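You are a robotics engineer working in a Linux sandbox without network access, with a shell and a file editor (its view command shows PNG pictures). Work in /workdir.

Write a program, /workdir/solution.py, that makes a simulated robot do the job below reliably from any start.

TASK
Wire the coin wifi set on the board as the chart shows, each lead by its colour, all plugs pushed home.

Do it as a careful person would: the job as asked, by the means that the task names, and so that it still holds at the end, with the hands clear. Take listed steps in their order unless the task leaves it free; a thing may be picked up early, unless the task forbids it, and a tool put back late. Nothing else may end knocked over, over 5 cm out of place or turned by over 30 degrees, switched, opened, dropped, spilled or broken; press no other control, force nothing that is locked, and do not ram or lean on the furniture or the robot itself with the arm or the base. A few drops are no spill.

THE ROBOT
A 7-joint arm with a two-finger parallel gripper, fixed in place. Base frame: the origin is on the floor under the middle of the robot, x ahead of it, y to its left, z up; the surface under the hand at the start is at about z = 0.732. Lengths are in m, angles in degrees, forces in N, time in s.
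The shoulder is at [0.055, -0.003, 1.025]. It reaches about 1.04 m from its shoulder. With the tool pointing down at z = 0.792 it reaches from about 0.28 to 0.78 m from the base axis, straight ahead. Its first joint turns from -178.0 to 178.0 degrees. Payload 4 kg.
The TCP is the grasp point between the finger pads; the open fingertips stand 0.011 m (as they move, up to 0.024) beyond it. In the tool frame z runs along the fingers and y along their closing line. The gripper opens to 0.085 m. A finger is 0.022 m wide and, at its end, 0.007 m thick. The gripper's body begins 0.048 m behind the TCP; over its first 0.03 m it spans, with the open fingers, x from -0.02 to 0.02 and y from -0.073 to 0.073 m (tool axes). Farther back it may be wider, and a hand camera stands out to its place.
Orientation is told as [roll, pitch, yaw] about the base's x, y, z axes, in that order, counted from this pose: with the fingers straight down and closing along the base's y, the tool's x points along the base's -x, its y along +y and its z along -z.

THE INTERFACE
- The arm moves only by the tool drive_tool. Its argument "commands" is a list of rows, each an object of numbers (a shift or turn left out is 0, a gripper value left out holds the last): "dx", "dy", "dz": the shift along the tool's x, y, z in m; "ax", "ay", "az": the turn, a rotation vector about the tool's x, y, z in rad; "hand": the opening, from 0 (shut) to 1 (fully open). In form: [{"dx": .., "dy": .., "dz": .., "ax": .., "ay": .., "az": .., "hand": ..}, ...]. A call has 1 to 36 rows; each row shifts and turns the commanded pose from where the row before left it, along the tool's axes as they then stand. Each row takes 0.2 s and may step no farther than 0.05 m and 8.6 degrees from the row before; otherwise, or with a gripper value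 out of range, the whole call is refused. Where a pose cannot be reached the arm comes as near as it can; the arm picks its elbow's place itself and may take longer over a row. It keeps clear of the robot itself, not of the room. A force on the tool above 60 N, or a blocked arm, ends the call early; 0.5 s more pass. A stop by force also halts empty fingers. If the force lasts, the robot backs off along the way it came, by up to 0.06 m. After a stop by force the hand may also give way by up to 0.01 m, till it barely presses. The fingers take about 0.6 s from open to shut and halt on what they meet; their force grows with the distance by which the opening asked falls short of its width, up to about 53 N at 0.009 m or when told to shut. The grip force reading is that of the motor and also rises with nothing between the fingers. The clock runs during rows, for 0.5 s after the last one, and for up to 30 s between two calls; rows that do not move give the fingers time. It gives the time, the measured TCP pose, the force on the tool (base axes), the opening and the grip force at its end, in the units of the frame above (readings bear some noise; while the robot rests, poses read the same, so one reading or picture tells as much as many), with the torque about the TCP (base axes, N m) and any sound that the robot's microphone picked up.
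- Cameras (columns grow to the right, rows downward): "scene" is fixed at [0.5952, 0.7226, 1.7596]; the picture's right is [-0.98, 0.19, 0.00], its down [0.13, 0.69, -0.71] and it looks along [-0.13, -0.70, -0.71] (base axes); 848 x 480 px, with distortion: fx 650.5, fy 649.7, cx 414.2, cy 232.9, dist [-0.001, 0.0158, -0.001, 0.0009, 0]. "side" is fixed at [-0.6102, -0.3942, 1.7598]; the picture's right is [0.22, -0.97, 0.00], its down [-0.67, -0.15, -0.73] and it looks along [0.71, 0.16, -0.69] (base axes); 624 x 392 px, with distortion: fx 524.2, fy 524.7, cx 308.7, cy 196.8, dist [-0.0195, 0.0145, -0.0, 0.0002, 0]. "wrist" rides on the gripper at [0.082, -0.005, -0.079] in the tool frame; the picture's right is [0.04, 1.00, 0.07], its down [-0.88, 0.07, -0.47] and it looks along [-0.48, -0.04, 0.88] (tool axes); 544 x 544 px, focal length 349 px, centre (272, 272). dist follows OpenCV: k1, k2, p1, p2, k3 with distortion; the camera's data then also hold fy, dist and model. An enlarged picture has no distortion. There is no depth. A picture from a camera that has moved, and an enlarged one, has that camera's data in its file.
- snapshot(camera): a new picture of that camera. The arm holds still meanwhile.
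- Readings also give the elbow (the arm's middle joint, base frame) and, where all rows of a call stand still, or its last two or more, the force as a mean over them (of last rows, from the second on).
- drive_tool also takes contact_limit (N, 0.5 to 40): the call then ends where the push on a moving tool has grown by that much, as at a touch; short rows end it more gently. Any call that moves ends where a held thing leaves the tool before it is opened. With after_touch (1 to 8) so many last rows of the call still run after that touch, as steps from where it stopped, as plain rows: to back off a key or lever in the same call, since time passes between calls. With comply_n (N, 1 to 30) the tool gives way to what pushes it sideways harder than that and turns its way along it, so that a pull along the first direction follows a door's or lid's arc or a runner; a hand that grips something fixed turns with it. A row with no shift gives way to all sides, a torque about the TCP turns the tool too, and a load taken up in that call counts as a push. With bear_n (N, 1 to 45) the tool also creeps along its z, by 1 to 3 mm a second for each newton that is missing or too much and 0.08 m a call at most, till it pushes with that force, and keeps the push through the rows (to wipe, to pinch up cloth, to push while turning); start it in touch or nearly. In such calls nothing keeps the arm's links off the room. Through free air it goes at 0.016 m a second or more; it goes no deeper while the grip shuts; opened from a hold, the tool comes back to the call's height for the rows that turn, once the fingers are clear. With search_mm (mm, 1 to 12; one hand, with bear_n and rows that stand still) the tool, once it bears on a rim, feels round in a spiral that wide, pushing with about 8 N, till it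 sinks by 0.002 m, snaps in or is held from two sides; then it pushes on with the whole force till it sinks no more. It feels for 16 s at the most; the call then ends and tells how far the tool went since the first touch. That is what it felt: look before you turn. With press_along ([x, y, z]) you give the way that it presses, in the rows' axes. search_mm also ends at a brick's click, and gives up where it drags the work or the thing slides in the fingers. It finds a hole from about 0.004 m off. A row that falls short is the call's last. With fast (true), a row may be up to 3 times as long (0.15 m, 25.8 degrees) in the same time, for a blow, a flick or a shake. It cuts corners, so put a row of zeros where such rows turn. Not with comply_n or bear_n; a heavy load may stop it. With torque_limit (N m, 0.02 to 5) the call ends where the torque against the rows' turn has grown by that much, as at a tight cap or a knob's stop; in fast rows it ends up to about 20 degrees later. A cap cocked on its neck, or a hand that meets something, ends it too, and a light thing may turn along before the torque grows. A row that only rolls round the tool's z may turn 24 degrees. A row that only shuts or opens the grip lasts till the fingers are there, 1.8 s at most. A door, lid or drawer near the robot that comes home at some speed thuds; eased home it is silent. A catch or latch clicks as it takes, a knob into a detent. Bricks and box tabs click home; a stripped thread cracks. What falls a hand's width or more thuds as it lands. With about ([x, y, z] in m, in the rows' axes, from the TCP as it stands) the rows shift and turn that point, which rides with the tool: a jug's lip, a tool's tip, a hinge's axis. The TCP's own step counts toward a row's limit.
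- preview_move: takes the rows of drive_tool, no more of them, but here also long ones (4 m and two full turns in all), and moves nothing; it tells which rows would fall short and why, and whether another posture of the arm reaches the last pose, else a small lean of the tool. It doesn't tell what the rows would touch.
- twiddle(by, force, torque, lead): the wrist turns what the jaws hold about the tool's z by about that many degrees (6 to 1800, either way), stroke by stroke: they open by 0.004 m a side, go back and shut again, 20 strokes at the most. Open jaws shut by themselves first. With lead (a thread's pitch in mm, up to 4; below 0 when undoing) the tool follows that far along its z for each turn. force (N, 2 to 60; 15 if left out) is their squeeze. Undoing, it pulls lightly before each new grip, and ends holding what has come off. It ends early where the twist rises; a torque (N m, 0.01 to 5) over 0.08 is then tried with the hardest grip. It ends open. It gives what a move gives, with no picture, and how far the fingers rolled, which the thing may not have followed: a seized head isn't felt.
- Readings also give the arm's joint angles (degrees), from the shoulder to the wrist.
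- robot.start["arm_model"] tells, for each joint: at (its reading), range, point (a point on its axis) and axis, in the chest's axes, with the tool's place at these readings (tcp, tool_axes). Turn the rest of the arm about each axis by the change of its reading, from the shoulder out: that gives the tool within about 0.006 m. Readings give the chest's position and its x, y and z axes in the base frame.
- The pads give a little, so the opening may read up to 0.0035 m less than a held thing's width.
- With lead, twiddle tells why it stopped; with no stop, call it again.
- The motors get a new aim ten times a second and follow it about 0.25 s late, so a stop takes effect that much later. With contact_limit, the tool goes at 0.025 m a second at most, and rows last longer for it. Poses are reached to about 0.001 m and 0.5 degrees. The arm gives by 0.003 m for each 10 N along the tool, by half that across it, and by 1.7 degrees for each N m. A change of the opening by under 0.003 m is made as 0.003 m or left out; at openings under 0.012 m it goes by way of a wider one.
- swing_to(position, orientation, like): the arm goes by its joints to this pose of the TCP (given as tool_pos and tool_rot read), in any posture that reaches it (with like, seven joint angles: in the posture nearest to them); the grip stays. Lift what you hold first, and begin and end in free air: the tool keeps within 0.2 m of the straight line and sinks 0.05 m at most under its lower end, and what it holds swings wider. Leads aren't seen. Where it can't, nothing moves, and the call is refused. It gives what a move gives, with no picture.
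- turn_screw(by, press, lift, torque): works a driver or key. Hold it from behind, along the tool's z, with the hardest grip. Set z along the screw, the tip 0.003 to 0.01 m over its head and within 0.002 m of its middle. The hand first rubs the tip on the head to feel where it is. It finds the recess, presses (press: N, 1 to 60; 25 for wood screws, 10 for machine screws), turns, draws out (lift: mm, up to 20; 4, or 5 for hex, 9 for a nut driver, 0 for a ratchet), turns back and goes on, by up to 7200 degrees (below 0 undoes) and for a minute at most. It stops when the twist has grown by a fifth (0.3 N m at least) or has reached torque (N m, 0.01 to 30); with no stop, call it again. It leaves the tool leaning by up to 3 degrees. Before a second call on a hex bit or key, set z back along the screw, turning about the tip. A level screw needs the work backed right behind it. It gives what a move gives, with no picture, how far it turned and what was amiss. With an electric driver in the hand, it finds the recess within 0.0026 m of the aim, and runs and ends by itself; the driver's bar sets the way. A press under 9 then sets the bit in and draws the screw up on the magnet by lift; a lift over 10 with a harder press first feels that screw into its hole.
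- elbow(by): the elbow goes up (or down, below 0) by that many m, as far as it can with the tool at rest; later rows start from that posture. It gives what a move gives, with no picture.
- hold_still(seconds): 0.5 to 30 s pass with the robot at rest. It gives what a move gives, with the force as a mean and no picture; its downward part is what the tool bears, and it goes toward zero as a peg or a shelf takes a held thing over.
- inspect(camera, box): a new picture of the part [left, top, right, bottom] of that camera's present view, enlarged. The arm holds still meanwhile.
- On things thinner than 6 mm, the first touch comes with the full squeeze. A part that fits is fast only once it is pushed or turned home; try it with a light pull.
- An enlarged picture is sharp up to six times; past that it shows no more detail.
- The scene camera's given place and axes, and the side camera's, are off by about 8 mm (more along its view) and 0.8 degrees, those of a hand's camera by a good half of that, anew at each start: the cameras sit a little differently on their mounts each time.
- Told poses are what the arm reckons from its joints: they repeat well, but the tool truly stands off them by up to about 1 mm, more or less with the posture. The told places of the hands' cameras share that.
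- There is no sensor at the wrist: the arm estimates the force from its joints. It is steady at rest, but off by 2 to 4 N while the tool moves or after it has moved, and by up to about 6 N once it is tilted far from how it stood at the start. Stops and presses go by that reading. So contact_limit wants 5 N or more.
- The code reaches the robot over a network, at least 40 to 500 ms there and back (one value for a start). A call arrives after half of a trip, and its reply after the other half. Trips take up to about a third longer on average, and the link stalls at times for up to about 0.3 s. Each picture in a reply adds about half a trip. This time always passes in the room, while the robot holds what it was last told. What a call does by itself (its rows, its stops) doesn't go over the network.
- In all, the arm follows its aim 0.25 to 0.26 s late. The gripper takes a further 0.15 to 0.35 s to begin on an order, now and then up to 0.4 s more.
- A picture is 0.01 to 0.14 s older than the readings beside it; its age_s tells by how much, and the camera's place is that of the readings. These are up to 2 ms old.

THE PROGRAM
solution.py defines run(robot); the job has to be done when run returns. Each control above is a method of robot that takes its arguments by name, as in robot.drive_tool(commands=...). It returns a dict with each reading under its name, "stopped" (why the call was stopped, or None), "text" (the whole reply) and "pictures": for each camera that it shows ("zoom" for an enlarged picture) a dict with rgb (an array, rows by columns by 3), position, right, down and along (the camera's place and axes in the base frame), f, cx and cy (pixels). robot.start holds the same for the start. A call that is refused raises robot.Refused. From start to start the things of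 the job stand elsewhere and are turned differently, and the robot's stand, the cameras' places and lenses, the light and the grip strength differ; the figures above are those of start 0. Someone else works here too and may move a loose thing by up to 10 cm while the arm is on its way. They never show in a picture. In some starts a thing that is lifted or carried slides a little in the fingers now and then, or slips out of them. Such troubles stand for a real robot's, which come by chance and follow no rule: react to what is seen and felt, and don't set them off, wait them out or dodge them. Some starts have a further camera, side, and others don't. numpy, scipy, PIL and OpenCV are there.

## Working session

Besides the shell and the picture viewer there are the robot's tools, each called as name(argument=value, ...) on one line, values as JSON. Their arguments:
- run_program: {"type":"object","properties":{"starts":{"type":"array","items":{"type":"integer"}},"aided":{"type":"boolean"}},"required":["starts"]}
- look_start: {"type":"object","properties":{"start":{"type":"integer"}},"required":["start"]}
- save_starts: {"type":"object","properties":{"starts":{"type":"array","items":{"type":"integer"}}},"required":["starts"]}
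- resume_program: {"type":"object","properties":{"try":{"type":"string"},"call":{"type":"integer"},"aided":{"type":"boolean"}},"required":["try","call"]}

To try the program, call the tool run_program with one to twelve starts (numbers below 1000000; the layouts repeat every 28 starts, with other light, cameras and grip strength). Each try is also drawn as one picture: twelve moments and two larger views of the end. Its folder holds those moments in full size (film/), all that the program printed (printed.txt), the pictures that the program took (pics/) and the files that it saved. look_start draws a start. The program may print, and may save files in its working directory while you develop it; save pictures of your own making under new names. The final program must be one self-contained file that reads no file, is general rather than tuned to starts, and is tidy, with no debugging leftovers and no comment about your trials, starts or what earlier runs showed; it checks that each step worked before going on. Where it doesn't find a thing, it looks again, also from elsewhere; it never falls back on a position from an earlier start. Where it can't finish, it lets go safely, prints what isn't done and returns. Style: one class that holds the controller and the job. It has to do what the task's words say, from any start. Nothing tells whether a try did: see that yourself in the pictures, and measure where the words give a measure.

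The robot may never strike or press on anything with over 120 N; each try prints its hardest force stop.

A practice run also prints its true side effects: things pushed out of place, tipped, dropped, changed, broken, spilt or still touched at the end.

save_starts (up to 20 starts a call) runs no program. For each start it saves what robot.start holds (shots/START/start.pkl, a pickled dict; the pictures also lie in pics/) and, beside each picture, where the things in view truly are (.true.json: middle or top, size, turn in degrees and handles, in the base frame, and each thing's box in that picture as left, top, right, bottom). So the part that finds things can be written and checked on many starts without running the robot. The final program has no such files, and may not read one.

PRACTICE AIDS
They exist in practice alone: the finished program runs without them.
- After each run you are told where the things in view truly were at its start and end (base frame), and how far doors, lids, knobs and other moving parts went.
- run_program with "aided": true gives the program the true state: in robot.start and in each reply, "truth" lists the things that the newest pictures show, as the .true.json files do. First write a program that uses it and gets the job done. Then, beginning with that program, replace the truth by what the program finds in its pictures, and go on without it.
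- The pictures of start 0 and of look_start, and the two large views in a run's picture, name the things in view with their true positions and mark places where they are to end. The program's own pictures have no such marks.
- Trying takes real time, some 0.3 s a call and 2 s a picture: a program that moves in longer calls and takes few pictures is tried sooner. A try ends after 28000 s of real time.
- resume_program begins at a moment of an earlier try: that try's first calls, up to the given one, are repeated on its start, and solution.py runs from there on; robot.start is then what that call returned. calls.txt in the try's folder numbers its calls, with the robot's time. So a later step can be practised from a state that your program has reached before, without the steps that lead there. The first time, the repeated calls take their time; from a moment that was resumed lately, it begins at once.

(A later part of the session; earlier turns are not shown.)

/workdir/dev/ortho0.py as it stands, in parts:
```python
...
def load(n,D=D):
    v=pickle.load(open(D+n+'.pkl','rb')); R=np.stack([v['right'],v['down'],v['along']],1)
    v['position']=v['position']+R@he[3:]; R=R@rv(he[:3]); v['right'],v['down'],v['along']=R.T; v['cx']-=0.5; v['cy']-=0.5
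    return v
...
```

```bash
cd /workdir && cat dev/boards.py dev/ba0.py dev/ortho0.py dev/mont.py
```

```text
import sys; sys.path.insert(0,'dev')
from base import *
import os, json
DEV=[(-285.7,126,101.5,42.5),(-142.6,121,91.5,52),(0,121,116,39.7),(123,86.5,116,38.7),(232.3,86.5,111,61.5),(338.2,76.5,120.5,46)]
def samp(c,P):
    uv=proj(c,P); h,w=c['rgb'].shape[:2]; ok=(uv[...,0]>0)&(uv[...,0]<w-1)&(uv[...,1]>0)&(uv[...,1]<h-1)&((P-c['position'])@c['along']>0)
    return cv2.remap(c['rgb'],uv[...,0].astype(np.float32),uv[...,1].astype(np.float32),cv2.INTER_LINEAR),ok
res={}; ims=[]
for i in range(28):
    if not os.path.exists(f'shots/{i}/start.pkl'): continue
    s=pickle.load(open(f'shots/{i}/start.pkl','rb'))
    T=json.load(open(f'shots/{i}/pics/000_scene.true.json'))['things']; tz=np.median([t['foot_top_z'][0] for t in T if 'plug' in t['name']])
    xs=np.arange(-0.4,1.0,0.004); ys=np.arange(-1.0,0.7,0.004); X,Y=np.meshgrid(xs,ys)
    best=[]
    for nm,c in s['pictures'].items():
        im,ok=samp(c,np.stack([X,Y,X*0+tz+0.04],-1)); f=im.astype(float)
        m=ok&((f[...,2]-f[...,0])/(f.sum(-1)+20)>(0.24 if nm=='wrist' else 0.15))
        m=cv2.morphologyEx(cv2.morphologyEx(m.astype(np.uint8),cv2.MORPH_CLOSE,np.ones((5,5))),cv2.MORPH_OPEN,np.ones((5,5)))
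        n,lab,st,ce=cv2.connectedComponentsWithStats(m)
        for k in range(1,n):
            if not 300<st[k,4]<2500: continue
            o=np.array([xs[0]+ce[k,0]*0.004,ys[0]+ce[k,1]*0.004])
            if not 0.4<np.linalg.norm(o)<0.9: continue
            best.append(o)
    def score(p):
        o=np.r_[p[:2],tz]; u=np.array([np.cos(p[2]),np.sin(p[2]),0]); n=np.cross([0,0,1],u); g=np.linspace(-.45,.45,7); tot=0
        for nm,c in s['pictures'].items():
            Pi=[];Po=[]
            for (x,w,d,h) in DEV:
                for sx,sy,nx,ny in [(g,g*0+.5,0,1),(g,g*0-.5,0,-1),(g*0+.5,g,1,0),(g*0-.5,g,-1,0)]:
                    P=o+((x+sx*w)[:,None]*u+(sy*d)[:,None]*n+[0,0,h])/1000*p[3]; e=(nx*u+ny*n)*0.005
                    Pi.append(P-e);Po.append(P+e)
            a,ok=samp(c,np.array(Pi)); b,ok2=samp(c,np.array(Po))
            d=(np.log(a+15.)-np.log(b+15.))*(ok&ok2)[...,None]
            tot+=np.minimum(np.linalg.norm(d.mean(1),axis=-1),0.9).sum()
        return -tot
    from scipy.optimize import minimize
    C=sorted((score([o[0],o[1],a,1]),o[0],o[1],a) for o in best for a in np.arctan2(o[1],o[0])-np.pi/2+np.radians(np.arange(-40,41,2)))
    r=min((minimize(score,[*c[1:],1],method='Nelder-Mead',options=dict(initial_simplex=np.r_[[[*c[1:],1]],[*c[1:],1]+np.diag([.012,.012,.03,-.02])],maxfev=150)) for c in C[:4]),key=lambda r:r.fun)
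    p=r.x; o=np.r_[p[:2],tz]; u=np.array([np.cos(p[2]),np.sin(p[2]),0]); n=np.cross([0,0,1],u)
    sh=np.array([0.06,0,0])-o; res[i]=(o,u,p[3])
    print(i,round(r.fun,1),'n az',round(np.degrees(np.arctan2(n[1],n[0]))),'shoulder u,n',round(sh@u,3),round(sh@n,3),'scale',round(p[3],3),'tool',((s['tool_pos']-o)@np.stack([u,n],1)).round(2))
    XX,YY=np.meshgrid(np.arange(-0.6,0.6,0.0032),np.arange(0.2,-0.42,-0.0032)); ims.append(samp(s['pictures']['side'],o+XX[...,None]*u+YY[...,None]*n+[0,0,0.005])[0][:,:,::-1].copy())
    cv2.putText(ims[-1],str(i),(5,20),0,0.7,(0,255,255),2)
pickle.dump(res,open('dev/boards.pkl','wb'))
from mont import mont
mont(ims,'pics/a.png',5)
import sys; sys.path.insert(0,'dev')
from base import *
import glob, itertools
from scipy.optimize import least_squares
D='runs/004_start0/'
V=[pickle.load(open(f,'rb')) for f in sorted(glob.glob(D+'v*.pkl')+glob.glob(D+'z*.pkl'))]
sift=cv2.SIFT_create(1500,enable_precise_upscale=True)
F=[sift.detectAndCompute(cv2.cvtColor(v['rgb'],cv2.COLOR_RGB2GRAY),None) for v in V]
def dirs(v,pts,off): return np.c_[(pts[:,0]+off-v['cx'])/v['f'],(pts[:,1]+off-v['cy'])/v['f'],np.ones(len(pts))]
Rs=np.array([np.stack([v['right'],v['down'],v['along']],1) for v in V]); Ps=np.array([v['position'] for v in V])
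I=[];J=[];A=[];Bp=[]
bf=cv2.BFMatcher()
for i,j in itertools.combinations(range(len(V)),2):
    if np.linalg.norm(Ps[i]-Ps[j])<0.03 or np.linalg.norm(Ps[i]-Ps[j])>0.3: continue
    m=[a for a,b in bf.knnMatch(F[i][1],F[j][1],k=2) if a.distance<0.7*b.distance]
    for a in m: I.append(i);J.append(j);A.append(F[i][0][a.queryIdx].pt);Bp.append(F[j][0][a.trainIdx].pt)
I=np.array(I);J=np.array(J);A=np.array(A);Bp=np.array(Bp)
f=np.array([v['f'] for v in V]); c=np.array([[v['cx'],v['cy']] for v in V])
def tri(x,k):
    dR=rv(x[:3]); R=Rs@dR; P=Ps+Rs@x[3:6]
    a=np.c_[(A[k]+x[7]-c[I[k]])/(f[I[k],None]*(1+x[6])),np.ones(k.sum())]; b=np.c_[(Bp[k]+x[7]-c[J[k]])/(f[J[k],None]*(1+x[6])),np.ones(k.sum())]
    a=np.einsum('nij,nj->ni',R[I[k]],a); b=np.einsum('nij,nj->ni',R[J[k]],b); n=np.cross(a,b); nn=np.linalg.norm(n,axis=1)
    d=P[J[k]]-P[I[k]]; t=np.sum(np.cross(d,b)*n,1)/nn**2
    return np.sum(d*n,1)/nn, P[I[k]]+a*t[:,None]
k=np.ones(len(I),bool); x=np.zeros(8); x[7]=0.5
e,X=tri(x,k); k=(abs(e)<0.015)&(X[:,2]>0.7)&(X[:,2]<0.9); print(k.sum(),len(k))
for nfree in (6,7,8):
    r=least_squares(lambda y:tri(np.r_[y,x[nfree:]],k)[0]*1000,x[:nfree],loss='cauchy',f_scale=0.3,x_scale=0.001)
    e,X=tri(np.r_[r.x,x[nfree:]],k); print(np.degrees(r.x[:3]).round(2),(r.x[3:6]*1000).round(2),r.x[6:],np.median(abs(e))*1000,(abs(e)<0.001).mean())
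    if nfree==6: np.save('dev/he0.npy',r.x); X6=X[abs(e)<0.0005]
h,b=np.histogram(X6[:,2],np.arange(0.72,0.81,0.001)); print([(round(x,3),int(n)) for x,n in zip(b.tolist(),h) if n>20])
# offset between zoom and full
for i in (3,7):
    v=V[i]; z=V[19+i]; j=19+i
    m=[a for a,b in bf.knnMatch(F[i][1],F[j][1],k=2) if a.distance<0.6*b.distance]
    a=np.array([F[i][0][q.queryIdx].pt for q in m]); b=np.array([F[j][0][q.trainIdx].pt for q in m])
    print(np.median((b+0.5-[z['cx'],z['cy']])/z['f']*v['f']-(a+0.5-272),0), z['f'],z['cx'])
z=pickle.load(open(D+'fz.pkl','rb')); print({k:v for k,v in z.items() if k!='rgb'})
z=pickle.load(open(D+'gscene.pkl','rb')); print({k:v for k,v in z.items() if k!='rgb'},z['rgb'].shape)
import sys; sys.path.insert(0,'dev')
from base import *
D='runs/004_start0/'
he=np.load('dev/he0.npy')
def load(n,D=D):
    v=pickle.load(open(D+n+'.pkl','rb')); R=np.stack([v['right'],v['down'],v['along']],1)
    v['position']=v['position']+R@he[3:]; R=R@rv(he[:3]); v['right'],v['down'],v['along']=R.T; v['cx']-=0.5; v['cy']-=0.5
    return v
def ortho(v,o,u,n,xs,ys,z):
    X,Y=np.meshgrid(xs,ys); P=o+X[...,None]*u+Y[...,None]*n; P[...,2]=z
    uv=proj(v,P).astype(np.float32); return cv2.remap(v['rgb'],uv[...,0],uv[...,1],cv2.INTER_CUBIC)
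if __name__=='__main__':
    for i in range(0,18,3):
        a,b=load(f'v{i:02d}'),load(f'z{i:02d}'); print((a['position']-b['position'])*1000,a['along']-b['along'])
    v=load('v_top'); a=onz(v,26,204,0.7775); b=onz(v,399,241,0.771); print(a,b)
    v=load('v06'); o=onz(v,819-544,339,0.7715); print(o)
    ang=np.radians(-122.0); u=np.array([np.cos(ang),np.sin(ang),0]); n=np.cross([0,0,1],u)
    cs=[-0.275,-0.135,0,0.115,0.215,0.32]
    ims=[]
    for i,c in enumerate(cs):
        vs=[load(f'v{3*i+k:02d}') for k in range(3)]
        best=[]
        for z in np.arange(0.765,0.80,0.00025):
            g=[cv2.cvtColor(ortho(v,o,u,n,c+np.arange(-0.03,0.03,0.0005),np.arange(-0.02,0.08,0.0005),z),cv2.COLOR_RGB2GRAY).astype(np.float32) for v in vs]
            g=[x-cv2.GaussianBlur(x,(0,0),6) for x in g]
            best.append((sum(np.corrcoef(g[a].ravel(),g[b].ravel())[0,1] for a,b in [(0,1),(0,2),(1,2)]),z))
        s,z=max(best); print(i,s,z)
        xs=c+np.arange(-0.075,0.075,0.00025); ys=np.arange(0.11,-0.05,-0.00025)
        im=ortho(vs[0],o,u,n,xs,ys,z)[:,:,::-1].copy()
        for x in np.arange(-400,400,10):
            px=int(round((x/1000-xs[0])/0.00025)); cv2.line(im,(px,0),(px,8),(0,0,255),1); 
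            if x%20==0: cv2.putText(im,str(x),(px-12,20),0,0.4,(0,255,255),1)
            for y in np.arange(-50,110,10):
                py=int(round((ys[0]-y/1000)/0.00025)); cv2.circle(im,(px,py),1,(0,0,255),-1); cv2.putText(im,str(y),(0,py+4),0,0.4,(0,255,255),1)
        ims.append(im[:640,:600])
    cv2.imwrite('pics/a.png',np.vstack([np.hstack(ims[:3]),np.hstack(ims[3:])]))
import sys, cv2, numpy as np, os
def mont(files,out,cols=3,size=None):
    ims=[cv2.imread(f) if isinstance(f,str) else f for f in files]
    if size is None: size=ims[0].shape[1]
    h=max(int(round(i.shape[0]*size/i.shape[1])) for i in ims)
    R=[]
    for f,i in zip(files,ims):
        i=cv2.resize(i,(size,int(round(i.shape[0]*size/i.shape[1]))),interpolation=cv2.INTER_AREA if size<i.shape[1] else cv2.INTER_CUBIC)
        c=np.zeros((h,size,3),np.uint8); c[:i.shape[0]]=i
        if isinstance(f,str):
            cv2.putText(c,os.path.basename(f)[:-4],(4,14),0,0.5,(0,0,0),3); cv2.putText(c,os.path.basename(f)[:-4],(4,14),0,0.5,(0,255,255),1)
        R.append(c)
    while len(R)%cols: R.append(np.zeros_like(R[0]))
    cv2.imwrite(out,np.vstack([np.hstack(R[i:i+cols]) for i in range(0,len(R),cols)]))
if __name__=='__main__':
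    mont(sys.argv[4:],sys.argv[1],int(sys.argv[2]),int(sys.argv[3]))
```

```bash
cd /workdir && cat dev/e3lib.py dev/e3.py dev/grip.py; cat shots/0/pics/*wrist*.true.json 2>/dev/null | head -80; ls shots/0 shots/0/pics
```

```text
O=np.array([0.51303769,-0.28613906,0]); ang=np.radians(-122.0); U0=np.array([np.cos(ang),np.sin(ang),0]); N0=np.cross([0,0,1],U0)
U=Rz(-0.6)@U0; N=np.cross([0,0,1],U); Z=np.array([0,0,1.])
def S(x,y,z): return O+U0*x/1000+N0*y/1000+Z*z
SOCK=dict(rlan=S(-315,13.5,.7745),r12=S(-251,13,.7745),sa=S(-183.7,16,.784),s5=S(-142.4,15.5,.784),sb=S(-101,15,.784),wan=S(-41.3,.7,.7717),lan=S(0,.3,.7717),coin=S(41.4,0,.7717),c5=S(-29,49,.7717),data=S(101.5,-1,.7707),out=S(145,-1.4,.7707),i12=S(123.8,47.2,.7707),pulse=S(232.4,-.3,.7935),alan=S(338.3,-5.2,.778))
def frame(a,up,th):
    th=np.radians(th); z=a*np.cos(th)-up*np.sin(th); x=-a*np.sin(th)-up*np.cos(th)
    return np.stack([x,np.cross(z,x),z],1)
class E(B):
    def still(s,n=2,**kw): return s.take(s.r.drive_tool(commands=[kw]+[{}]*n))
    def fine(s,p,R):
        for i in range(4):
            if np.linalg.norm(s.p-p)<0.0004: break
            s.take(s.r.drive_tool(commands=s.rows(p,R)+[{}]))
    def shots(s,name,P,w=60):
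        for c in ['scene']:
            x,y=proj(s.r.start['pictures'][c],P); s.zoom(name+'_'+c,[x-w*1.3,y-w,x+w*1.3,y+w*0.6],c)
    def pr(s,t,ref=None):
        o=s.o; print(t,o['time'],o['joint angles'],o['gripper_width'],o['wrist_force'],o['stopped'],{k:o[k] for k in o if 'reach' in k or 'sound' in k})
    def pick(s,name,c,yaw,L,half,th,tz=0.732):
        a=Rz(yaw+90)@[1,0,0]; R=frame(a,Z,th); c=np.array([c[0],c[1],tz+half])
        rear=c-a*(L/2-0.009); corner=rear+a*0.002; corner[2]=tz+0.001
        p=corner-R@[0.011,0,0.0225]
        s.go(s.p+[0,0,max(0,0.9-s.p[2])],s.R)
        s.swing(p+Z*0.12,R,[np.degrees(np.arctan2(p[1],p[0])),30,0,100,0,50,0]); s.pr('swing')
        s.go(p+Z*0.02,R,hand=0.32); s.still(); s.fine(p+Z*0.02,R); s.snap(name+'_0pre')
        s.go(p-Z*0.004,R,contact_limit=6); s.pr('touch'); print('dz',(s.p-p)*1000)
        s.go(s.p+Z*0.0015,R); s.pr('up'); print('dz',(s.p-p)*1000)
        s.still(hand=0); s.pr('shut'); s.shots(name+'_1grasp',c)
        tip=s.R.T@(c+a*L/2-s.p); tip[1]=0
        s.go(s.p+Z*0.08,R); s.pr('lift'); s.zoom(name+'_2hand',[272-80,272-20,272+80,272+140])
        return tip
    def insert(s,name,tip,sock,th,off=(0,0)):
        R=frame(-Z,-N,th); p=sock-R@tip+U*off[0]+N*off[1]
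        s.go(p+Z*0.04,R,step=0.025,ang=6); s.pr('carry')
        s.go(p+Z*0.004,R); s.still(); s.fine(p+Z*0.004,R); s.pr('hover'); s.snap(name+'_3hover'); s.zoom(name+'_4hoverz',[272-80,272-20,272+80,272+140]); s.shots(name+'_5hover',sock)
        f0=np.array(s.o['wrist_force']); M=np.stack([U,N,Z])
        for i in range(30):
            d=R.T@(-Z*0.001); o=s.take(s.r.drive_tool(commands=[dict(dx=d[0],dy=d[1],dz=d[2])])); f=M@(o['wrist_force']-f0)
            print(i,(M@(s.p+s.R@tip-sock)*1000).round(1),f.round(1),o['stopped'],[l for l in o['text'].split('\n') if 'sound' in l or 'click' in l])
            if f[2]>28: break
        s.zoom(name+'_6in',[272-80,272-20,272+80,272+140])
        s.go(s.p+Z*0.004,s.R); s.pr('relax')
        s.still(hand=0.32); s.go(s.p-0.06*s.R[:,2],s.R); s.pr('back'); s.snap(name+'_7after'); s.shots(name+'_8after',sock,100)
O=np.array([0.51303769,-0.28613906,0]); ang=np.radians(-122.0); U0=np.array([np.cos(ang),np.sin(ang),0]); N0=np.cross([0,0,1],U0)
U=Rz(-0.6)@U0; N=np.cross([0,0,1],U); Z=np.array([0,0,1.])
def S(x,y,z): return O+U0*x/1000+N0*y/1000+Z*z
SOCK=dict(rlan=S(-315,13.5,.7745),r12=S(-251,13,.7745),sa=S(-183.7,16,.784),s5=S(-142.4,15.5,.784),sb=S(-101,15,.784),wan=S(-41.3,.7,.7717),lan=S(0,.3,.7717),coin=S(41.4,0,.7717),c5=S(-29,49,.7717),data=S(101.5,-1,.7707),out=S(145,-1.4,.7707),i12=S(123.8,47.2,.7707),pulse=S(232.4,-.3,.7935),alan=S(338.3,-5.2,.778))
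def frame(a,up,th):
    th=np.radians(th); z=a*np.cos(th)-up*np.sin(th); x=-a*np.sin(th)-up*np.cos(th)
    return np.stack([x,np.cross(z,x),z],1)
class E(B):
    def still(s,n=2,**kw): return s.take(s.r.drive_tool(commands=[kw]+[{}]*n))
    def fine(s,p,R):
        for i in range(4):
            if np.linalg.norm(s.p-p)<0.0004: break
            s.take(s.r.drive_tool(commands=s.rows(p,R)+[{}]))
    def shots(s,name,P,w=60):
        for c in ['scene']:
            x,y=proj(s.r.start['pictures'][c],P); s.zoom(name+'_'+c,[x-w*1.3,y-w,x+w*1.3,y+w*0.6],c)
    def pr(s,t,ref=None):
        o=s.o; print(t,o['time'],o['joint angles'],o['gripper_width'],o['wrist_force'],o['stopped'],{k:o[k] for k in o if 'reach' in k or 'sound' in k})
    def pick(s,name,c,yaw,L,half,th,tz=0.732):
        a=Rz(yaw+90)@[1,0,0]; R=frame(a,Z,th); c=np.array([c[0],c[1],tz+half])
        rear=c-a*(L/2-0.009); corner=rear+a*0.002; corner[2]=tz+0.001
        p=corner-R@[0.011,0,0.0225]
        s.go(s.p+[0,0,max(0,0.9-s.p[2])],s.R)
        s.swing(p+Z*0.12,R,[np.degrees(np.arctan2(p[1],p[0])),30,0,100,0,50,0]); s.pr('swing')
        s.go(p+Z*0.02,R,hand=0.32); s.still(); s.fine(p+Z*0.02,R); s.snap(name+'_0pre')
        s.go(p-Z*0.004,R,contact_limit=6); s.pr('touch'); print('dz',(s.p-p)*1000)
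        s.go(s.p+Z*0.0015,R); s.pr('up'); print('dz',(s.p-p)*1000)
        s.still(hand=0); s.pr('shut'); s.shots(name+'_1grasp',c)
        tip=s.R.T@(c+a*L/2-s.p); tip[1]=0
        s.go(s.p+Z*0.08,R); s.pr('lift'); s.zoom(name+'_2hand',[272-80,272-20,272+80,272+140])
        return tip
    def insert(s,name,tip,sock,th,off=(0,0)):
        R=frame(-Z,-N,th); p=sock-R@tip+U*off[0]+N*off[1]
        s.go(p+Z*0.04,R,step=0.025,ang=6); s.pr('carry')
        s.go(p+Z*0.004,R); s.still(); s.fine(p+Z*0.004,R); s.pr('hover'); s.snap(name+'_3hover'); s.zoom(name+'_4hoverz',[272-80,272-20,272+80,272+140]); s.shots(name+'_5hover',sock)
        f0=np.array(s.o['wrist_force']); M=np.stack([U,N,Z])
        for i in range(30):
            d=R.T@(-Z*0.001); o=s.take(s.r.drive_tool(commands=[dict(dx=d[0],dy=d[1],dz=d[2])])); f=M@(o['wrist_force']-f0)
            print(i,(M@(s.p+s.R@tip-sock)*1000).round(1),f.round(1),o['stopped'],[l for l in o['text'].split('\n') if 'sound' in l or 'click' in l])
            if f[2]>28: break
        s.zoom(name+'_6in',[272-80,272-20,272+80,272+140])
        s.go(s.p+Z*0.004,s.R); s.pr('relax')
        s.still(hand=0.32); s.go(s.p-0.06*s.R[:,2],s.R); s.pr('back'); s.snap(name+'_7after'); s.shots(name+'_8after',sock,100)
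def run(robot):
    s=E(robot)
    tip=s.pick('a',[0.254,-0.453],144,0.044,0.006,55); s.insert('a',tip,SOCK['wan'],55)
    s.go(s.p+Z*0.15,s.R)
    T=robot.snapshot(camera='scene')['truth']; print([t for t in T if t['name'] in('blue plug','red plug')])
    t=[t for t in T if t['name']=='red plug'][1]
    tip=s.pick('b',t['centre'],t['yaw'],0.041,0.0055,55); s.insert('b',tip,SOCK['sa'],55)
    s.go(s.p+Z*0.15,s.R)
    T=robot.snapshot(camera='scene')['truth']; print([t for t in T if t['name'] in('blue plug','red plug')])
import sys; sys.path.insert(0,'dev')
from ortho0 import *
import itertools
def boxes(w):
    L=[]
    for s in (1,-1):
        for (x,y0,y1,z0,z1) in [(11,w/2,w/2+7,13.5,23.5),(11,w/2,w/2+13,-14,13.5),(19,w/2,w/2+24,-30,-14),(19,w/2,w/2+42,-48,-30)]:
            L.append(((-x,x),(s*y0,s*y1),(z0,z1)))
    L+=[((-20,20),(-70,70),(-78,-48)),((-40,40),(-60,60),(-100,-78)),((-44,44),(-44,44),(-310,-100)),((68,112),(-23,13),(-112,-70)),((-68,-40),(-20,20),(-135,-90)),((40,85),(-46,46),(-175,-135))]
    return L
def draw(v,w,sc=1,sh=(0,0)):
    im=cv2.resize(v['rgb'][:,:,::-1],None,fx=sc,fy=sc,interpolation=cv2.INTER_CUBIC)
    for b in boxes(w):
        C=np.array(list(itertools.product(*b)))/1000; P=v['p']+C@v['R'].T
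        if ((P-v['position'])@v['along']).min()<0.02: continue
        uv=(proj(v,P)+sh)*sc
        for i in range(8):
            for k in (1,2,4):
                if not i&k: cv2.line(im,tuple(uv[i].astype(int)),tuple(uv[i|k].astype(int)),(0,0,255),1)
    return im
v=pickle.load(open('runs/006_start0/g0scene.pkl','rb')); g=pickle.load(open('runs/004_start0/gscene.pkl','rb'))
# calibrate the scene camera on sockets
s=pickle.load(open('shots/0/start.pkl','rb'))['pictures']['scene']
import json
T=[t for t in json.load(open('shots/0/pics/000_scene.true.json'))['things'] if 'plug' in t['name']]
d=np.mean([[(t['box'][0]+t['box'][2])/2,(t['box'][1]+t['box'][3])/2]-proj(s,t['centre']) for t in T],0); print(d, 'pole',onz(s,688-d[0],372-d[1],0.74),'plate',[onz(s,a-d[0],b-d[1],0.74).round(2) for a,b in [(521,267),(583,418)]])
a=draw(v,11,1.5,d*v['f']/s['f'])[:,300:1000]; b=draw(g,0,1.5,d*g['f']/s['f'])[:720,250:950]; c=draw(load('f030'),25,720/544)
cv2.imwrite('pics/a.png',np.hstack([a[:720],b,c[:720,60:660]]))
{"time_s": 0.0, "things": [{"name": "blue lead", "centre": [0.397, -0.276, 0.735], "corners": [[0.525, -0.114, 0.741], [0.525, -0.114, 0.741], [0.266, -0.436, 0.738], [0.266, -0.436, 0.738]], "top_z": 0.741, "box": [265, 138, 507, 368]}, {"name": "blue plug", "centre": [0.537, -0.098, 0.742], "size": [0.015, 0.012, 0.044], "yaw": -39.0, "tilt": 92, "foot_top_z": [0.734, 0.75], "box": [504, 366, 530, 389]}, {"name": "blue plug", "centre": [0.254, -0.453, 0.738], "size": [0.015, 0.012, 0.044], "yaw": 144.0, "tilt": 90, "foot_top_z": [0.732, 0.744], "box": [225, 103, 267, 141]}, {"name": "red lead", "centre": [0.546, -0.087, 0.735], "corners": [[0.623, -0.003, 0.738], [0.623, -0.003, 0.738], [0.47, -0.171, 0.738], [0.47, -0.171, 0.738]], "top_z": 0.738, "box": [475, 329, 544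, 412]}, {"name": "red plug", "centre": [0.635, 0.01, 0.738], "size": [0.011, 0.011, 0.041], "yaw": -42.0, "tilt": 90, "foot_top_z": [0.732, 0.743]}, {"name": "red plug", "centre": [0.458, -0.184, 0.738], "size": [0.011, 0.011, 0.041], "yaw": 138.0, "tilt": 90, "foot_top_z": [0.732, 0.743], "box": [456, 308, 477, 331]}, {"name": "yellow lead", "centre": [0.318, -0.443, 0.736], "corners": [[0.262, -0.588, 0.738], [0.338, -0.296, 0.739], [0.338, -0.296, 0.739], [0.262, -0.588, 0.738]], "top_z": 0.74, "box": [111, 123, 393, 231]}, {"name": "yellow plug", "centre": [0.33, -0.278, 0.739], "size": [0.015, 0.012, 0.044], "yaw": 24.0, "tilt": 88, "foot_top_z": [0.732, 0.745], "box": [391, 199, 437, 224]}, {"name": "yellow plug", "centre": [0.254, -0.607, 0.738], "size": [0.015, 0.012, 0.044], "yaw": 159.0, "tilt": 90, "foot_top_z": [0.732, 0.744], "box": [65, 99, 113, 128]}, {"name": "orange lead", "centre": [0.436, -0.097, 0.735], "corners": [[0.543, 0.022, 0.738], [0.543, 0.022, 0.738], [0.365, -0.229, 0.738], [0.365, -0.229, 0.738]], "top_z": 0.738, "box": [453, 245, 544, 265]}, {"name": "orange plug", "centre": [0.552, 0.038, 0.738], "size": [0.011, 0.011, 0.041], "yaw": -29.0, "tilt": 90, "foot_top_z": [0.732, 0.743]}, {"name": "orange plug", "centre": [0.366, -0.248, 0.738], "size": [0.011, 0.011, 0.041], "yaw": -178.0, "tilt": 90, "foot_top_z": [0.732, 0.743], "box": [414, 240, 454, 251]}, {"name": "white lead", "centre": [0.172, -0.357, 0.735], "corners": [[0.264, -0.298, 0.738], [0.264, -0.298, 0.738], [0.109, -0.447, 0.736], [0.109, -0.447, 0.736]], "top_z": 0.738, "box": [360, 0, 413, 143]}, {"name": "white plug", "centre": [0.282, -0.297, 0.737], "size": [0.016, 0.009, 0.04], "yaw": -88.0, "tilt": 88, "foot_top_z": [0.732, 0.742], "box": [394, 142, 415, 185]}, {"name":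 "white plug", "centre": [0.102, -0.462, 0.736], "size": [0.012, 0.008, 0.038], "yaw": 155.0, "tilt": 90, "foot_top_z": [0.732, 0.74]}, {"name": "green lead", "centre": [0.427, 0.016, 0.735], "corners": [[0.525, 0.06, 0.738], [0.525, 0.06, 0.738], [0.357, -0.062, 0.738], [0.357, -0.062, 0.738]], "top_z": 0.738}]}shots/0:
pics
start.pkl

shots/0/pics:
000_scene.json
000_scene.png
000_scene.true.json
000_side.json
000_side.png
000_side.true.json
000_wrist.json
000_wrist.png
000_wrist.true.json
```

```bash
cd /workdir && ls runs/005_start0 runs/004_start0 | head -120; python3 dev/mont.py pics/a.png 2 800 shots/0/pics/000_scene.png shots/0/pics/000_side.png
```

```text
runs/004_start0:
calls.txt
f000.pkl
f000.png
f018.pkl
f018.png
f030.pkl
f030.png
f050.pkl
f050.png
f075.pkl
f075.png
f100.pkl
f100.png
film
film.png
fz.pkl
fz.png
gscene.pkl
gscene.png
gside.pkl
gside.png
pics
printed.txt
solution.py
v00.pkl
v00.png
v01.pkl
v01.png
v02.pkl
v02.png
v03.pkl
v03.png
v04.pkl
v04.png
v05.pkl
v05.png
v06.pkl
v06.png
v07.pkl
v07.png
v08.pkl
v08.png
v09.pkl
v09.png
v10.pkl
v10.png
v11.pkl
v11.png
v12.pkl
v12.png
v13.pkl
v13.png
v14.pkl
v14.png
v15.pkl
v15.png
v16.pkl
v16.png
v17.pkl
v17.png
v_top.pkl
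v_top.png
z00.pkl
z00.png
z01.pkl
z01.png
z02.pkl
z02.png
z03.pkl
z03.png
z04.pkl
z04.png
z05.pkl
z05.png
z06.pkl
z06.png
z07.pkl
z07.png
z08.pkl
z08.png
z09.pkl
z09.png
z10.pkl
z10.png
z11.pkl
z11.png
z12.pkl
z12.png
z13.pkl
z13.png
z14.pkl
z14.png
z15.pkl
z15.png
z16.pkl
z16.png
z17.pkl
z17.png

runs/005_start0:
a_0pre.pkl
a_0pre.png
a_1grasp_scene.pkl
a_1grasp_scene.png
a_2hand.pkl
a_2hand.png
a_3hover.pkl
a_3hover.png
a_4hoverz.pkl
a_4hoverz.png
a_5hover_scene.pkl
a_5hover_scene.png
a_6in.pkl
a_6in.png
a_7after.pkl
a_7after.png
a_8after_scene.pkl
a_8after_scene.png
b_0pre.pkl
```

View /workdir/pics/a.png

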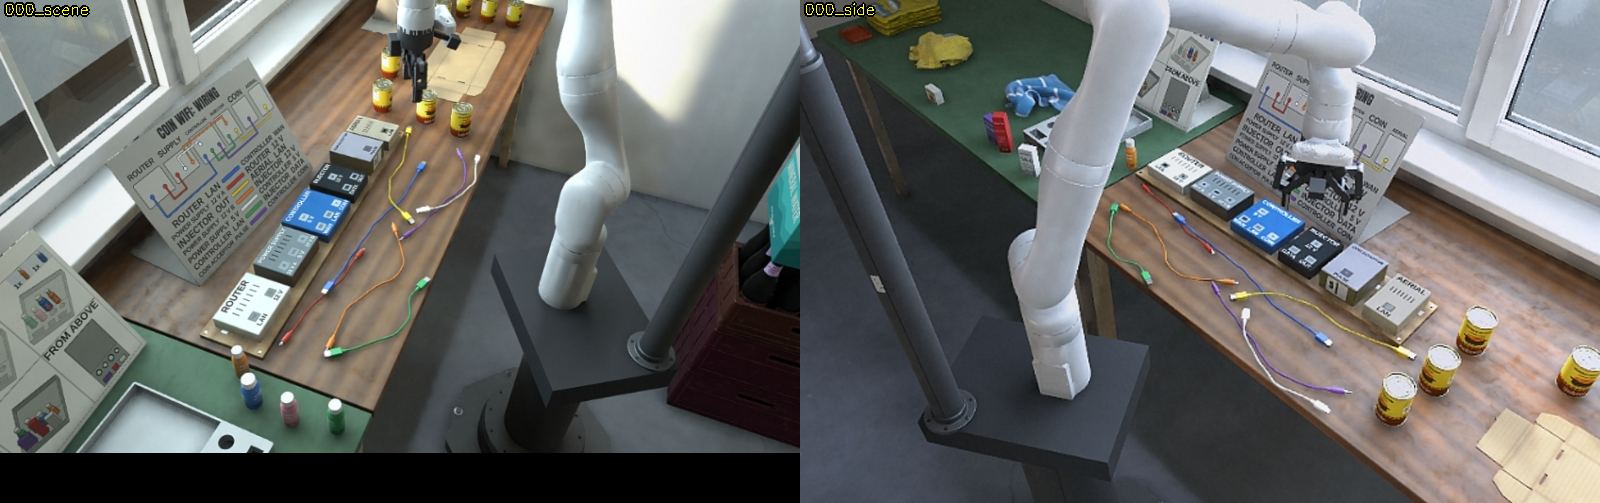

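```bash
cd /workdir && python3 dev/mont.py pics/a.png 4 400 runs/004_start0/z00.png runs/004_start0/z03.png runs/004_start0/z06.png runs/004_start0/z09.png runs/005_start0/a_0pre.png runs/005_start0/a_2hand.png runs/005_start0/a_3hover.png runs/005_start0/b_4hoverz.png
```

```text
(no output)
```

View /workdir/pics/a.png

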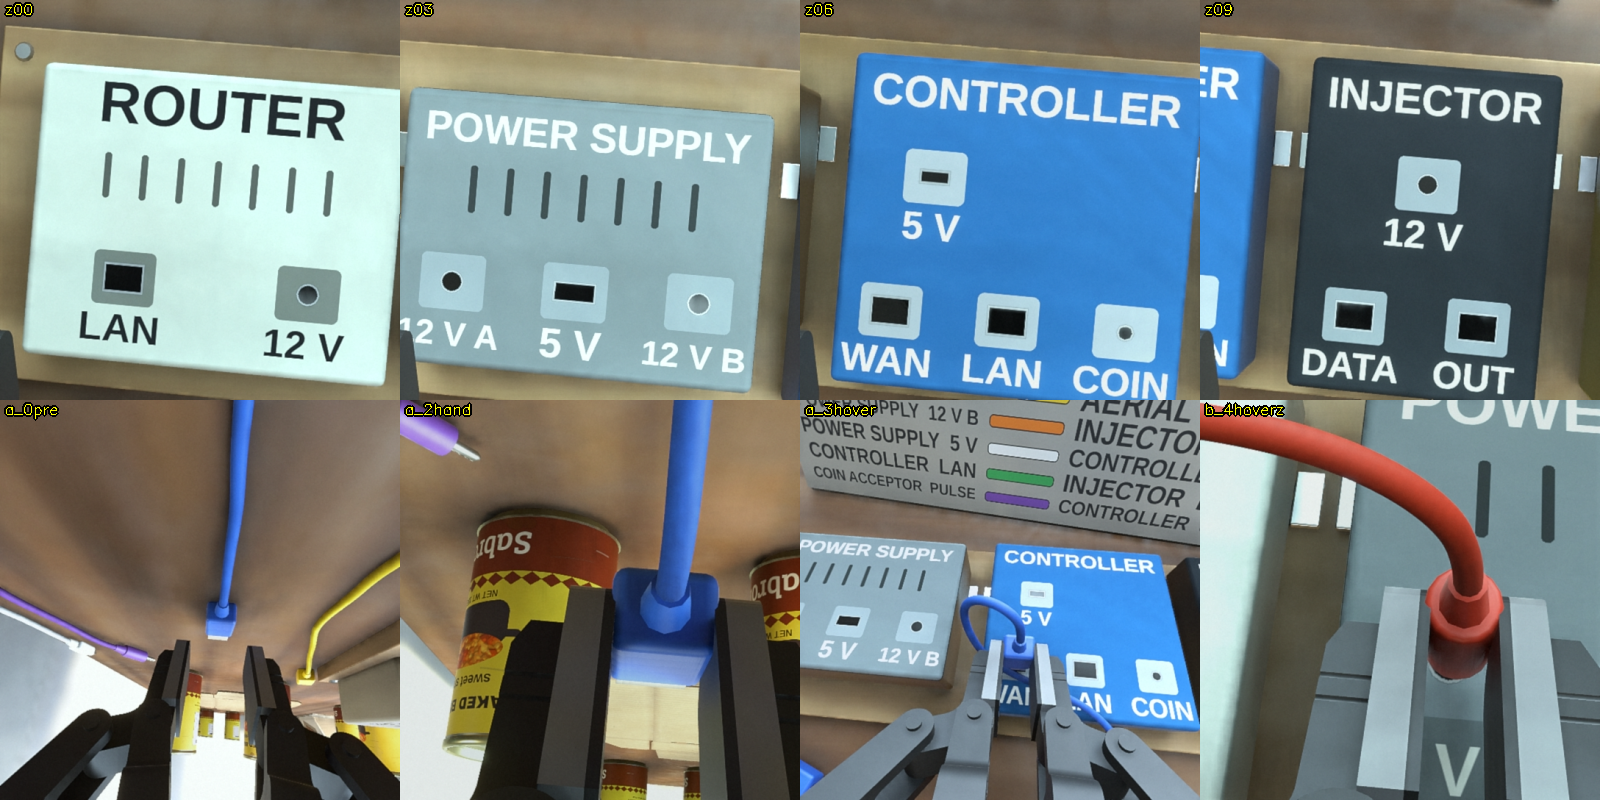

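```bash
cd /workdir && python3 - <<'E'
import pickle,numpy as np
s=pickle.load(open('shots/0/start.pkl','rb'))
print({k:v for k,v in s.items() if k not in('pictures','text')})
for k,c in s['pictures'].items(): print(k,{a:b for a,b in c.items() if a!='rgb'})
import os
for i in range(28):
    if os.path.exists(f'shots/{i}/start.pkl'):
        s=pickle.load(open(f'shots/{i}/start.pkl','rb')); print(i,list(s['pictures']),np.round(s['arm_model']['point'][1],3),s['chest position'],np.round(s['chest axes'][0],3),s['joint angles'],s['tool_pos'][2])
E
head -30 runs/005_start0/calls.txt | cut -c1-200
```

```text
{'stopped': None, 'time': 0.0, 'tool_pos': [0.3036, -0.3995, 1.0206], 'tool_rot': [-0.1, -0.1, -0.1], 'wrist_force': [0.0, 0.0, 0.0], 'wrist_torque': [0.0, 0.0, 0.0], 'gripper_width': 0.0853, 'grasp_force': 0.0, 'joint angles': [-58.8, 22.9, -0.1, 82.3, 0.0, 74.6, -121.3], 'elbow': [0.14, -0.1428, 1.412], 'chest position': [-0.0002, -0.0001, 1.0249], 'chest axes': [[1.0, -0.0003, 0.0], [0.0003, 1.0, 0.0], [0.0, 0.0, 1.0]], 'arm_model': {'at': [-58.84, 22.87, -0.08, 82.34, 0.0, 74.64, -121.34], 'range': [[-175.0, 175.0], [-126.0, 126.0], [-175.0, 175.0], [2.0, 145.0], [-175.0, 175.0], [-117.0, 117.0], [-175.0, 175.0]], 'point': [[0.06, 0.0, -0.1284], [0.0554, -0.0028, 0.0], [0.0923, -0.0761, 0.1938], [0.14, -0.1427, 0.3877], [0.2498, -0.3114, 0.333], [0.3029, -0.3987, 0.3052], [0.3034, -0.3989, 0.1377]], 'axis': [[0.0, 0.0, 1.0], [0.8557, 0.5174, 0.0], [-0.2011, 0.3326, -0.9214], [0.8551, 0.5185, 0.0005], [-0.5005, 0.8251, 0.2624], [0.8551, 0.5185, 0.0006], [-0.0018, 0.0019, 1.0]], 'slides': [False, False, False, False, False, False, False], 'tcp': [0.3036, -0.3992, -0.0043], 'tool_axes': [[-1.0, 0.0019, -0.0018], [0.0019, 1.0, -0.0019], [0.0018, -0.0019, -1.0]]}}
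scene {'position': array([0.5952, 0.7226, 1.7596]), 'right': array([-0.9822,  0.1881,  0.    ]), 'down': array([ 0.1326,  0.6927, -0.7089]), 'along': array([-0.1333, -0.6963, -0.7053]), 'f': 650.5, 'cx': 414.2, 'cy': 232.9, 'fy': 649.7, 'dist': array([-0.001 ,  0.0158, -0.001 ,  0.0009,  0.    ]), 'model': 'radial', 'age_s': 0.098}
wrist {'position': array([ 0.2207, -0.4044,  1.0988]), 'right': array([-0.044 ,  0.9962, -0.0751]), 'down': array([0.8764, 0.0745, 0.476 ]), 'along': array([ 0.4798, -0.0448, -0.8763]), 'f': 349.0, 'cx': 272.0, 'cy': 272.0, 'age_s': 0.09}
side {'position': array([-0.6102, -0.3942,  1.7598]), 'right': array([ 0.2227, -0.9749,  0.    ]), 'down': array([-0.6681, -0.1526, -0.7283]), 'along': array([ 0.71  ,  0.1622, -0.6853]), 'f': 524.2, 'cx': 308.7, 'cy': 196.8, 'fy': 524.7, 'dist': array([-0.0195,  0.0145, -0.    ,  0.0002,  0.    ]), 'model': 'radial', 'age_s': 0.085}
0 ['scene', 'wrist', 'side'] [ 0.055 -0.003  0.   ] [-0.0002, -0.0001, 1.0249] [ 1. -0.  0.] [-58.8, 22.9, -0.1, 82.3, 0.0, 74.6, -121.3] 1.0206
1 ['scene', 'wrist', 'side'] [ 0.055 -0.002  0.   ] [-0.0, 0.0, 1.0248] [1. 0. 0.] [-72.8, 20.1, 0.4, 90.8, -0.1, 69.0, -106.8] 0.998
2 ['scene', 'wrist', 'side'] [ 0.058 -0.005  0.   ] [-0.0, -0.0001, 1.0247] [1. 0. 0.] [-23.1, 26.4, 24.5, 72.0, -10.7, 83.8, -133.4] 1.0558
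3 ['scene', 'wrist', 'side'] [ 0.058 -0.005  0.   ] [-0.0, -0.0, 1.0249] [1. 0. 0.] [-17.0, 26.4, 29.6, 70.8, -12.7, 86.0, -135.1] 1.0671
4 ['scene', 'wrist', 'side'] [ 0.055 -0.002  0.   ] [-0.0, 0.0, 1.0249] [1. 0. 0.] [-64.4, 13.0, 2.3, 88.6, -0.5, 78.5, -113.3] 1.0619
5 ['scene', 'wrist', 'side'] [ 0.059 -0.005  0.   ] [-0.0, 0.0001, 1.0248] [ 1. -0.  0.] [-9.1, 13.8, 31.5, 83.1, -7.2, 85.1, -139.4] 1.0959
6 ['scene', 'wrist', 'side'] [ 0.055 -0.002  0.   ] [-0.0001, 0.0, 1.0247] [1. 0. 0.] [-72.7, 17.8, 2.0, 80.2, -0.5, 82.2, -105.3] 1.0725
7 ['scene', 'wrist', 'side'] [ 0.056 -0.003  0.   ] [-0.0, -0.0002, 1.0247] [1. 0. 0.] [-52.5, 19.9, 1.1, 84.1, -0.4, 75.9, -126.4] 1.0345
8 ['scene', 'wrist', 'side'] [ 0.059 -0.005  0.   ] [-0.0, 0.0002, 1.0249] [1. 0. 0.] [-7.7, 28.3, 35.9, 78.6, -16.5, 78.3, -136.3] 1.0185
9 ['scene', 'wrist', 'side'] [ 0.056 -0.003  0.   ] [-0.0001, -0.0001, 1.0248] [1. 0. 0.] [-50.7, 16.3, 1.3, 90.0, -0.4, 73.7, -127.9] 1.0307
10 ['scene', 'wrist', 'side'] [ 0.056 -0.004  0.   ] [0.0001, 0.0, 1.025] [ 1. -0.  0.] [-48.3, 15.5, 0.5, 88.1, -0.1, 76.4, -131.2] 1.0471
11 ['scene', 'wrist', 'side'] [ 0.056 -0.003  0.   ] [0.0001, -0.0001, 1.0248] [ 1. -0.  0.] [-52.5, 17.0, 0.8, 91.6, -0.3, 71.4, -126.6] 1.0174
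12 ['scene', 'wrist', 'side'] [0.064 0.003 0.   ] [-0.0, 0.0, 1.0249] [1. 0. 0.] [125.3, -42.4, 80.9, 89.5, 42.1, 96.4, 138.2] 1.0703
13 ['scene', 'wrist', 'side'] [0.064 0.003 0.   ] [0.0, -0.0001, 1.025] [1. 0. 0.] [123.2, -44.3, 78.8, 89.3, 43.8, 98.1, 139.1] 1.0704
14 ['scene', 'wrist', 'side'] [ 0.055 -0.001  0.   ] [-0.0, 0.0002, 1.0247] [ 1. -0.  0.] [-82.2, 19.2, 0.9, 80.9, -0.3, 79.9, -97.0] 1.0575
15 ['scene', 'wrist', 'side'] [ 0.056 -0.004  0.   ] [0.0002, -0.0, 1.0248] [1. 0. 0.] [-40.0, 23.3, -78.0, 88.1, 22.8, 87.1, 141.7] 1.0905
17 ['scene', 'wrist', 'side'] [ 0.056 -0.003  0.   ] [-0.0, 0.0001, 1.0249] [ 1. -0.  0.] [-52.0, 12.4, 1.0, 83.3, -0.2, 84.3, -127.0] 1.0946
18 ['scene', 'wrist', 'side'] [0.055 0.    0.   ] [-0.0, -0.0, 1.0249] [ 1. -0.  0.] [-93.1, 23.6, 0.5, 84.4, -0.2, 72.0, -86.5] 1.0036
19 ['scene', 'wrist', 'side'] [ 0.055 -0.003  0.   ] [0.0, 0.0001, 1.0249] [1. 0. 0.] [-59.7, 16.5, 21.4, 79.7, -6.1, 84.9, -99.3] 1.0893
20 ['scene', 'wrist', 'side'] [ 0.056 -0.003  0.   ] [-0.0001, -0.0001, 1.0247] [1. 0. 0.] [-52.1, 16.8, 20.8, 80.2, -5.9, 84.1, -107.3] 1.0843
21 ['scene', 'wrist', 'side'] [ 0.056 -0.004  0.   ] [-0.0001, 0.0002, 1.0249] [1. 0. 0.] [-40.2, 25.0, 24.9, 79.5, -10.5, 77.9, -114.6] 1.0278
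22 ['scene', 'wrist', 'side'] [ 0.062 -0.005  0.   ] [-0.0002, 0.0001, 1.0249] [1. 0. 0.] [19.6, 10.2, 39.8, 91.5, -6.7, 80.7, -159.3] 1.0773
23 ['scene', 'wrist', 'side'] [ 0.056 -0.004  0.   ] [-0.0, -0.0002, 1.0247] [1. 0. 0.] [-45.3, 31.8, -86.4, 86.2, 31.7, 91.3, 140.3] 1.0871
24 ['scene', 'wrist', 'side'] [ 0.06  -0.005  0.   ] [0.0, -0.0001, 1.0248] [1. 0. 0.] [-1.7, 13.3, 29.2, 86.9, -6.4, 81.4, -149.0] 1.0771
25 ['scene', 'wrist', 'side'] [ 0.055 -0.001  0.   ] [0.0001, -0.0001, 1.0247] [ 1. -0.  0.] [-82.7, 14.1, 0.1, 90.6, 0.0, 75.4, -97.2] 1.0438
26 ['scene', 'wrist', 'side'] [ 0.058 -0.005  0.   ] [-0.0001, 0.0001, 1.0247] [1. 0. 0.] [-19.3, 26.5, 27.1, 71.5, -11.8, 84.7, -135.0] 1.0602
27 ['scene', 'wrist', 'side'] [ 0.056 -0.004  0.   ] [-0.0, 0.0002, 1.0248] [1. 0. 0.] [-49.4, 15.1, 0.4, 85.9, -0.1, 78.9, -130.2] 1.0609
1 0.9 s drive_tool
2 10.8 s swing_to
3 12.6 s drive_tool
4 14.0 s drive_tool
5 15.2 s drive_tool
6 16.4 s drive_tool
7 17.6 s drive_tool
8 18.8 s drive_tool
9 19.1 s snapshot
10 21.2 s drive_tool
11 22.2 s drive_tool
12 24.0 s drive_tool
13 24.3 s inspect
14 25.6 s drive_tool
15 25.9 s inspect
16 30.9 s drive_tool
17 31.9 s drive_tool
18 33.2 s drive_tool
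19 34.4 s drive_tool
20 35.6 s drive_tool
21 36.8 s drive_tool
22 38.0 s drive_tool
23 38.3 s snapshot
24 38.7 s inspect
25 39.2 s inspect
26 40.4 s drive_tool
27 41.4 s drive_tool
28 42.4 s drive_tool
29 43.4 s drive_tool
30 44.4 s drive_tool
```

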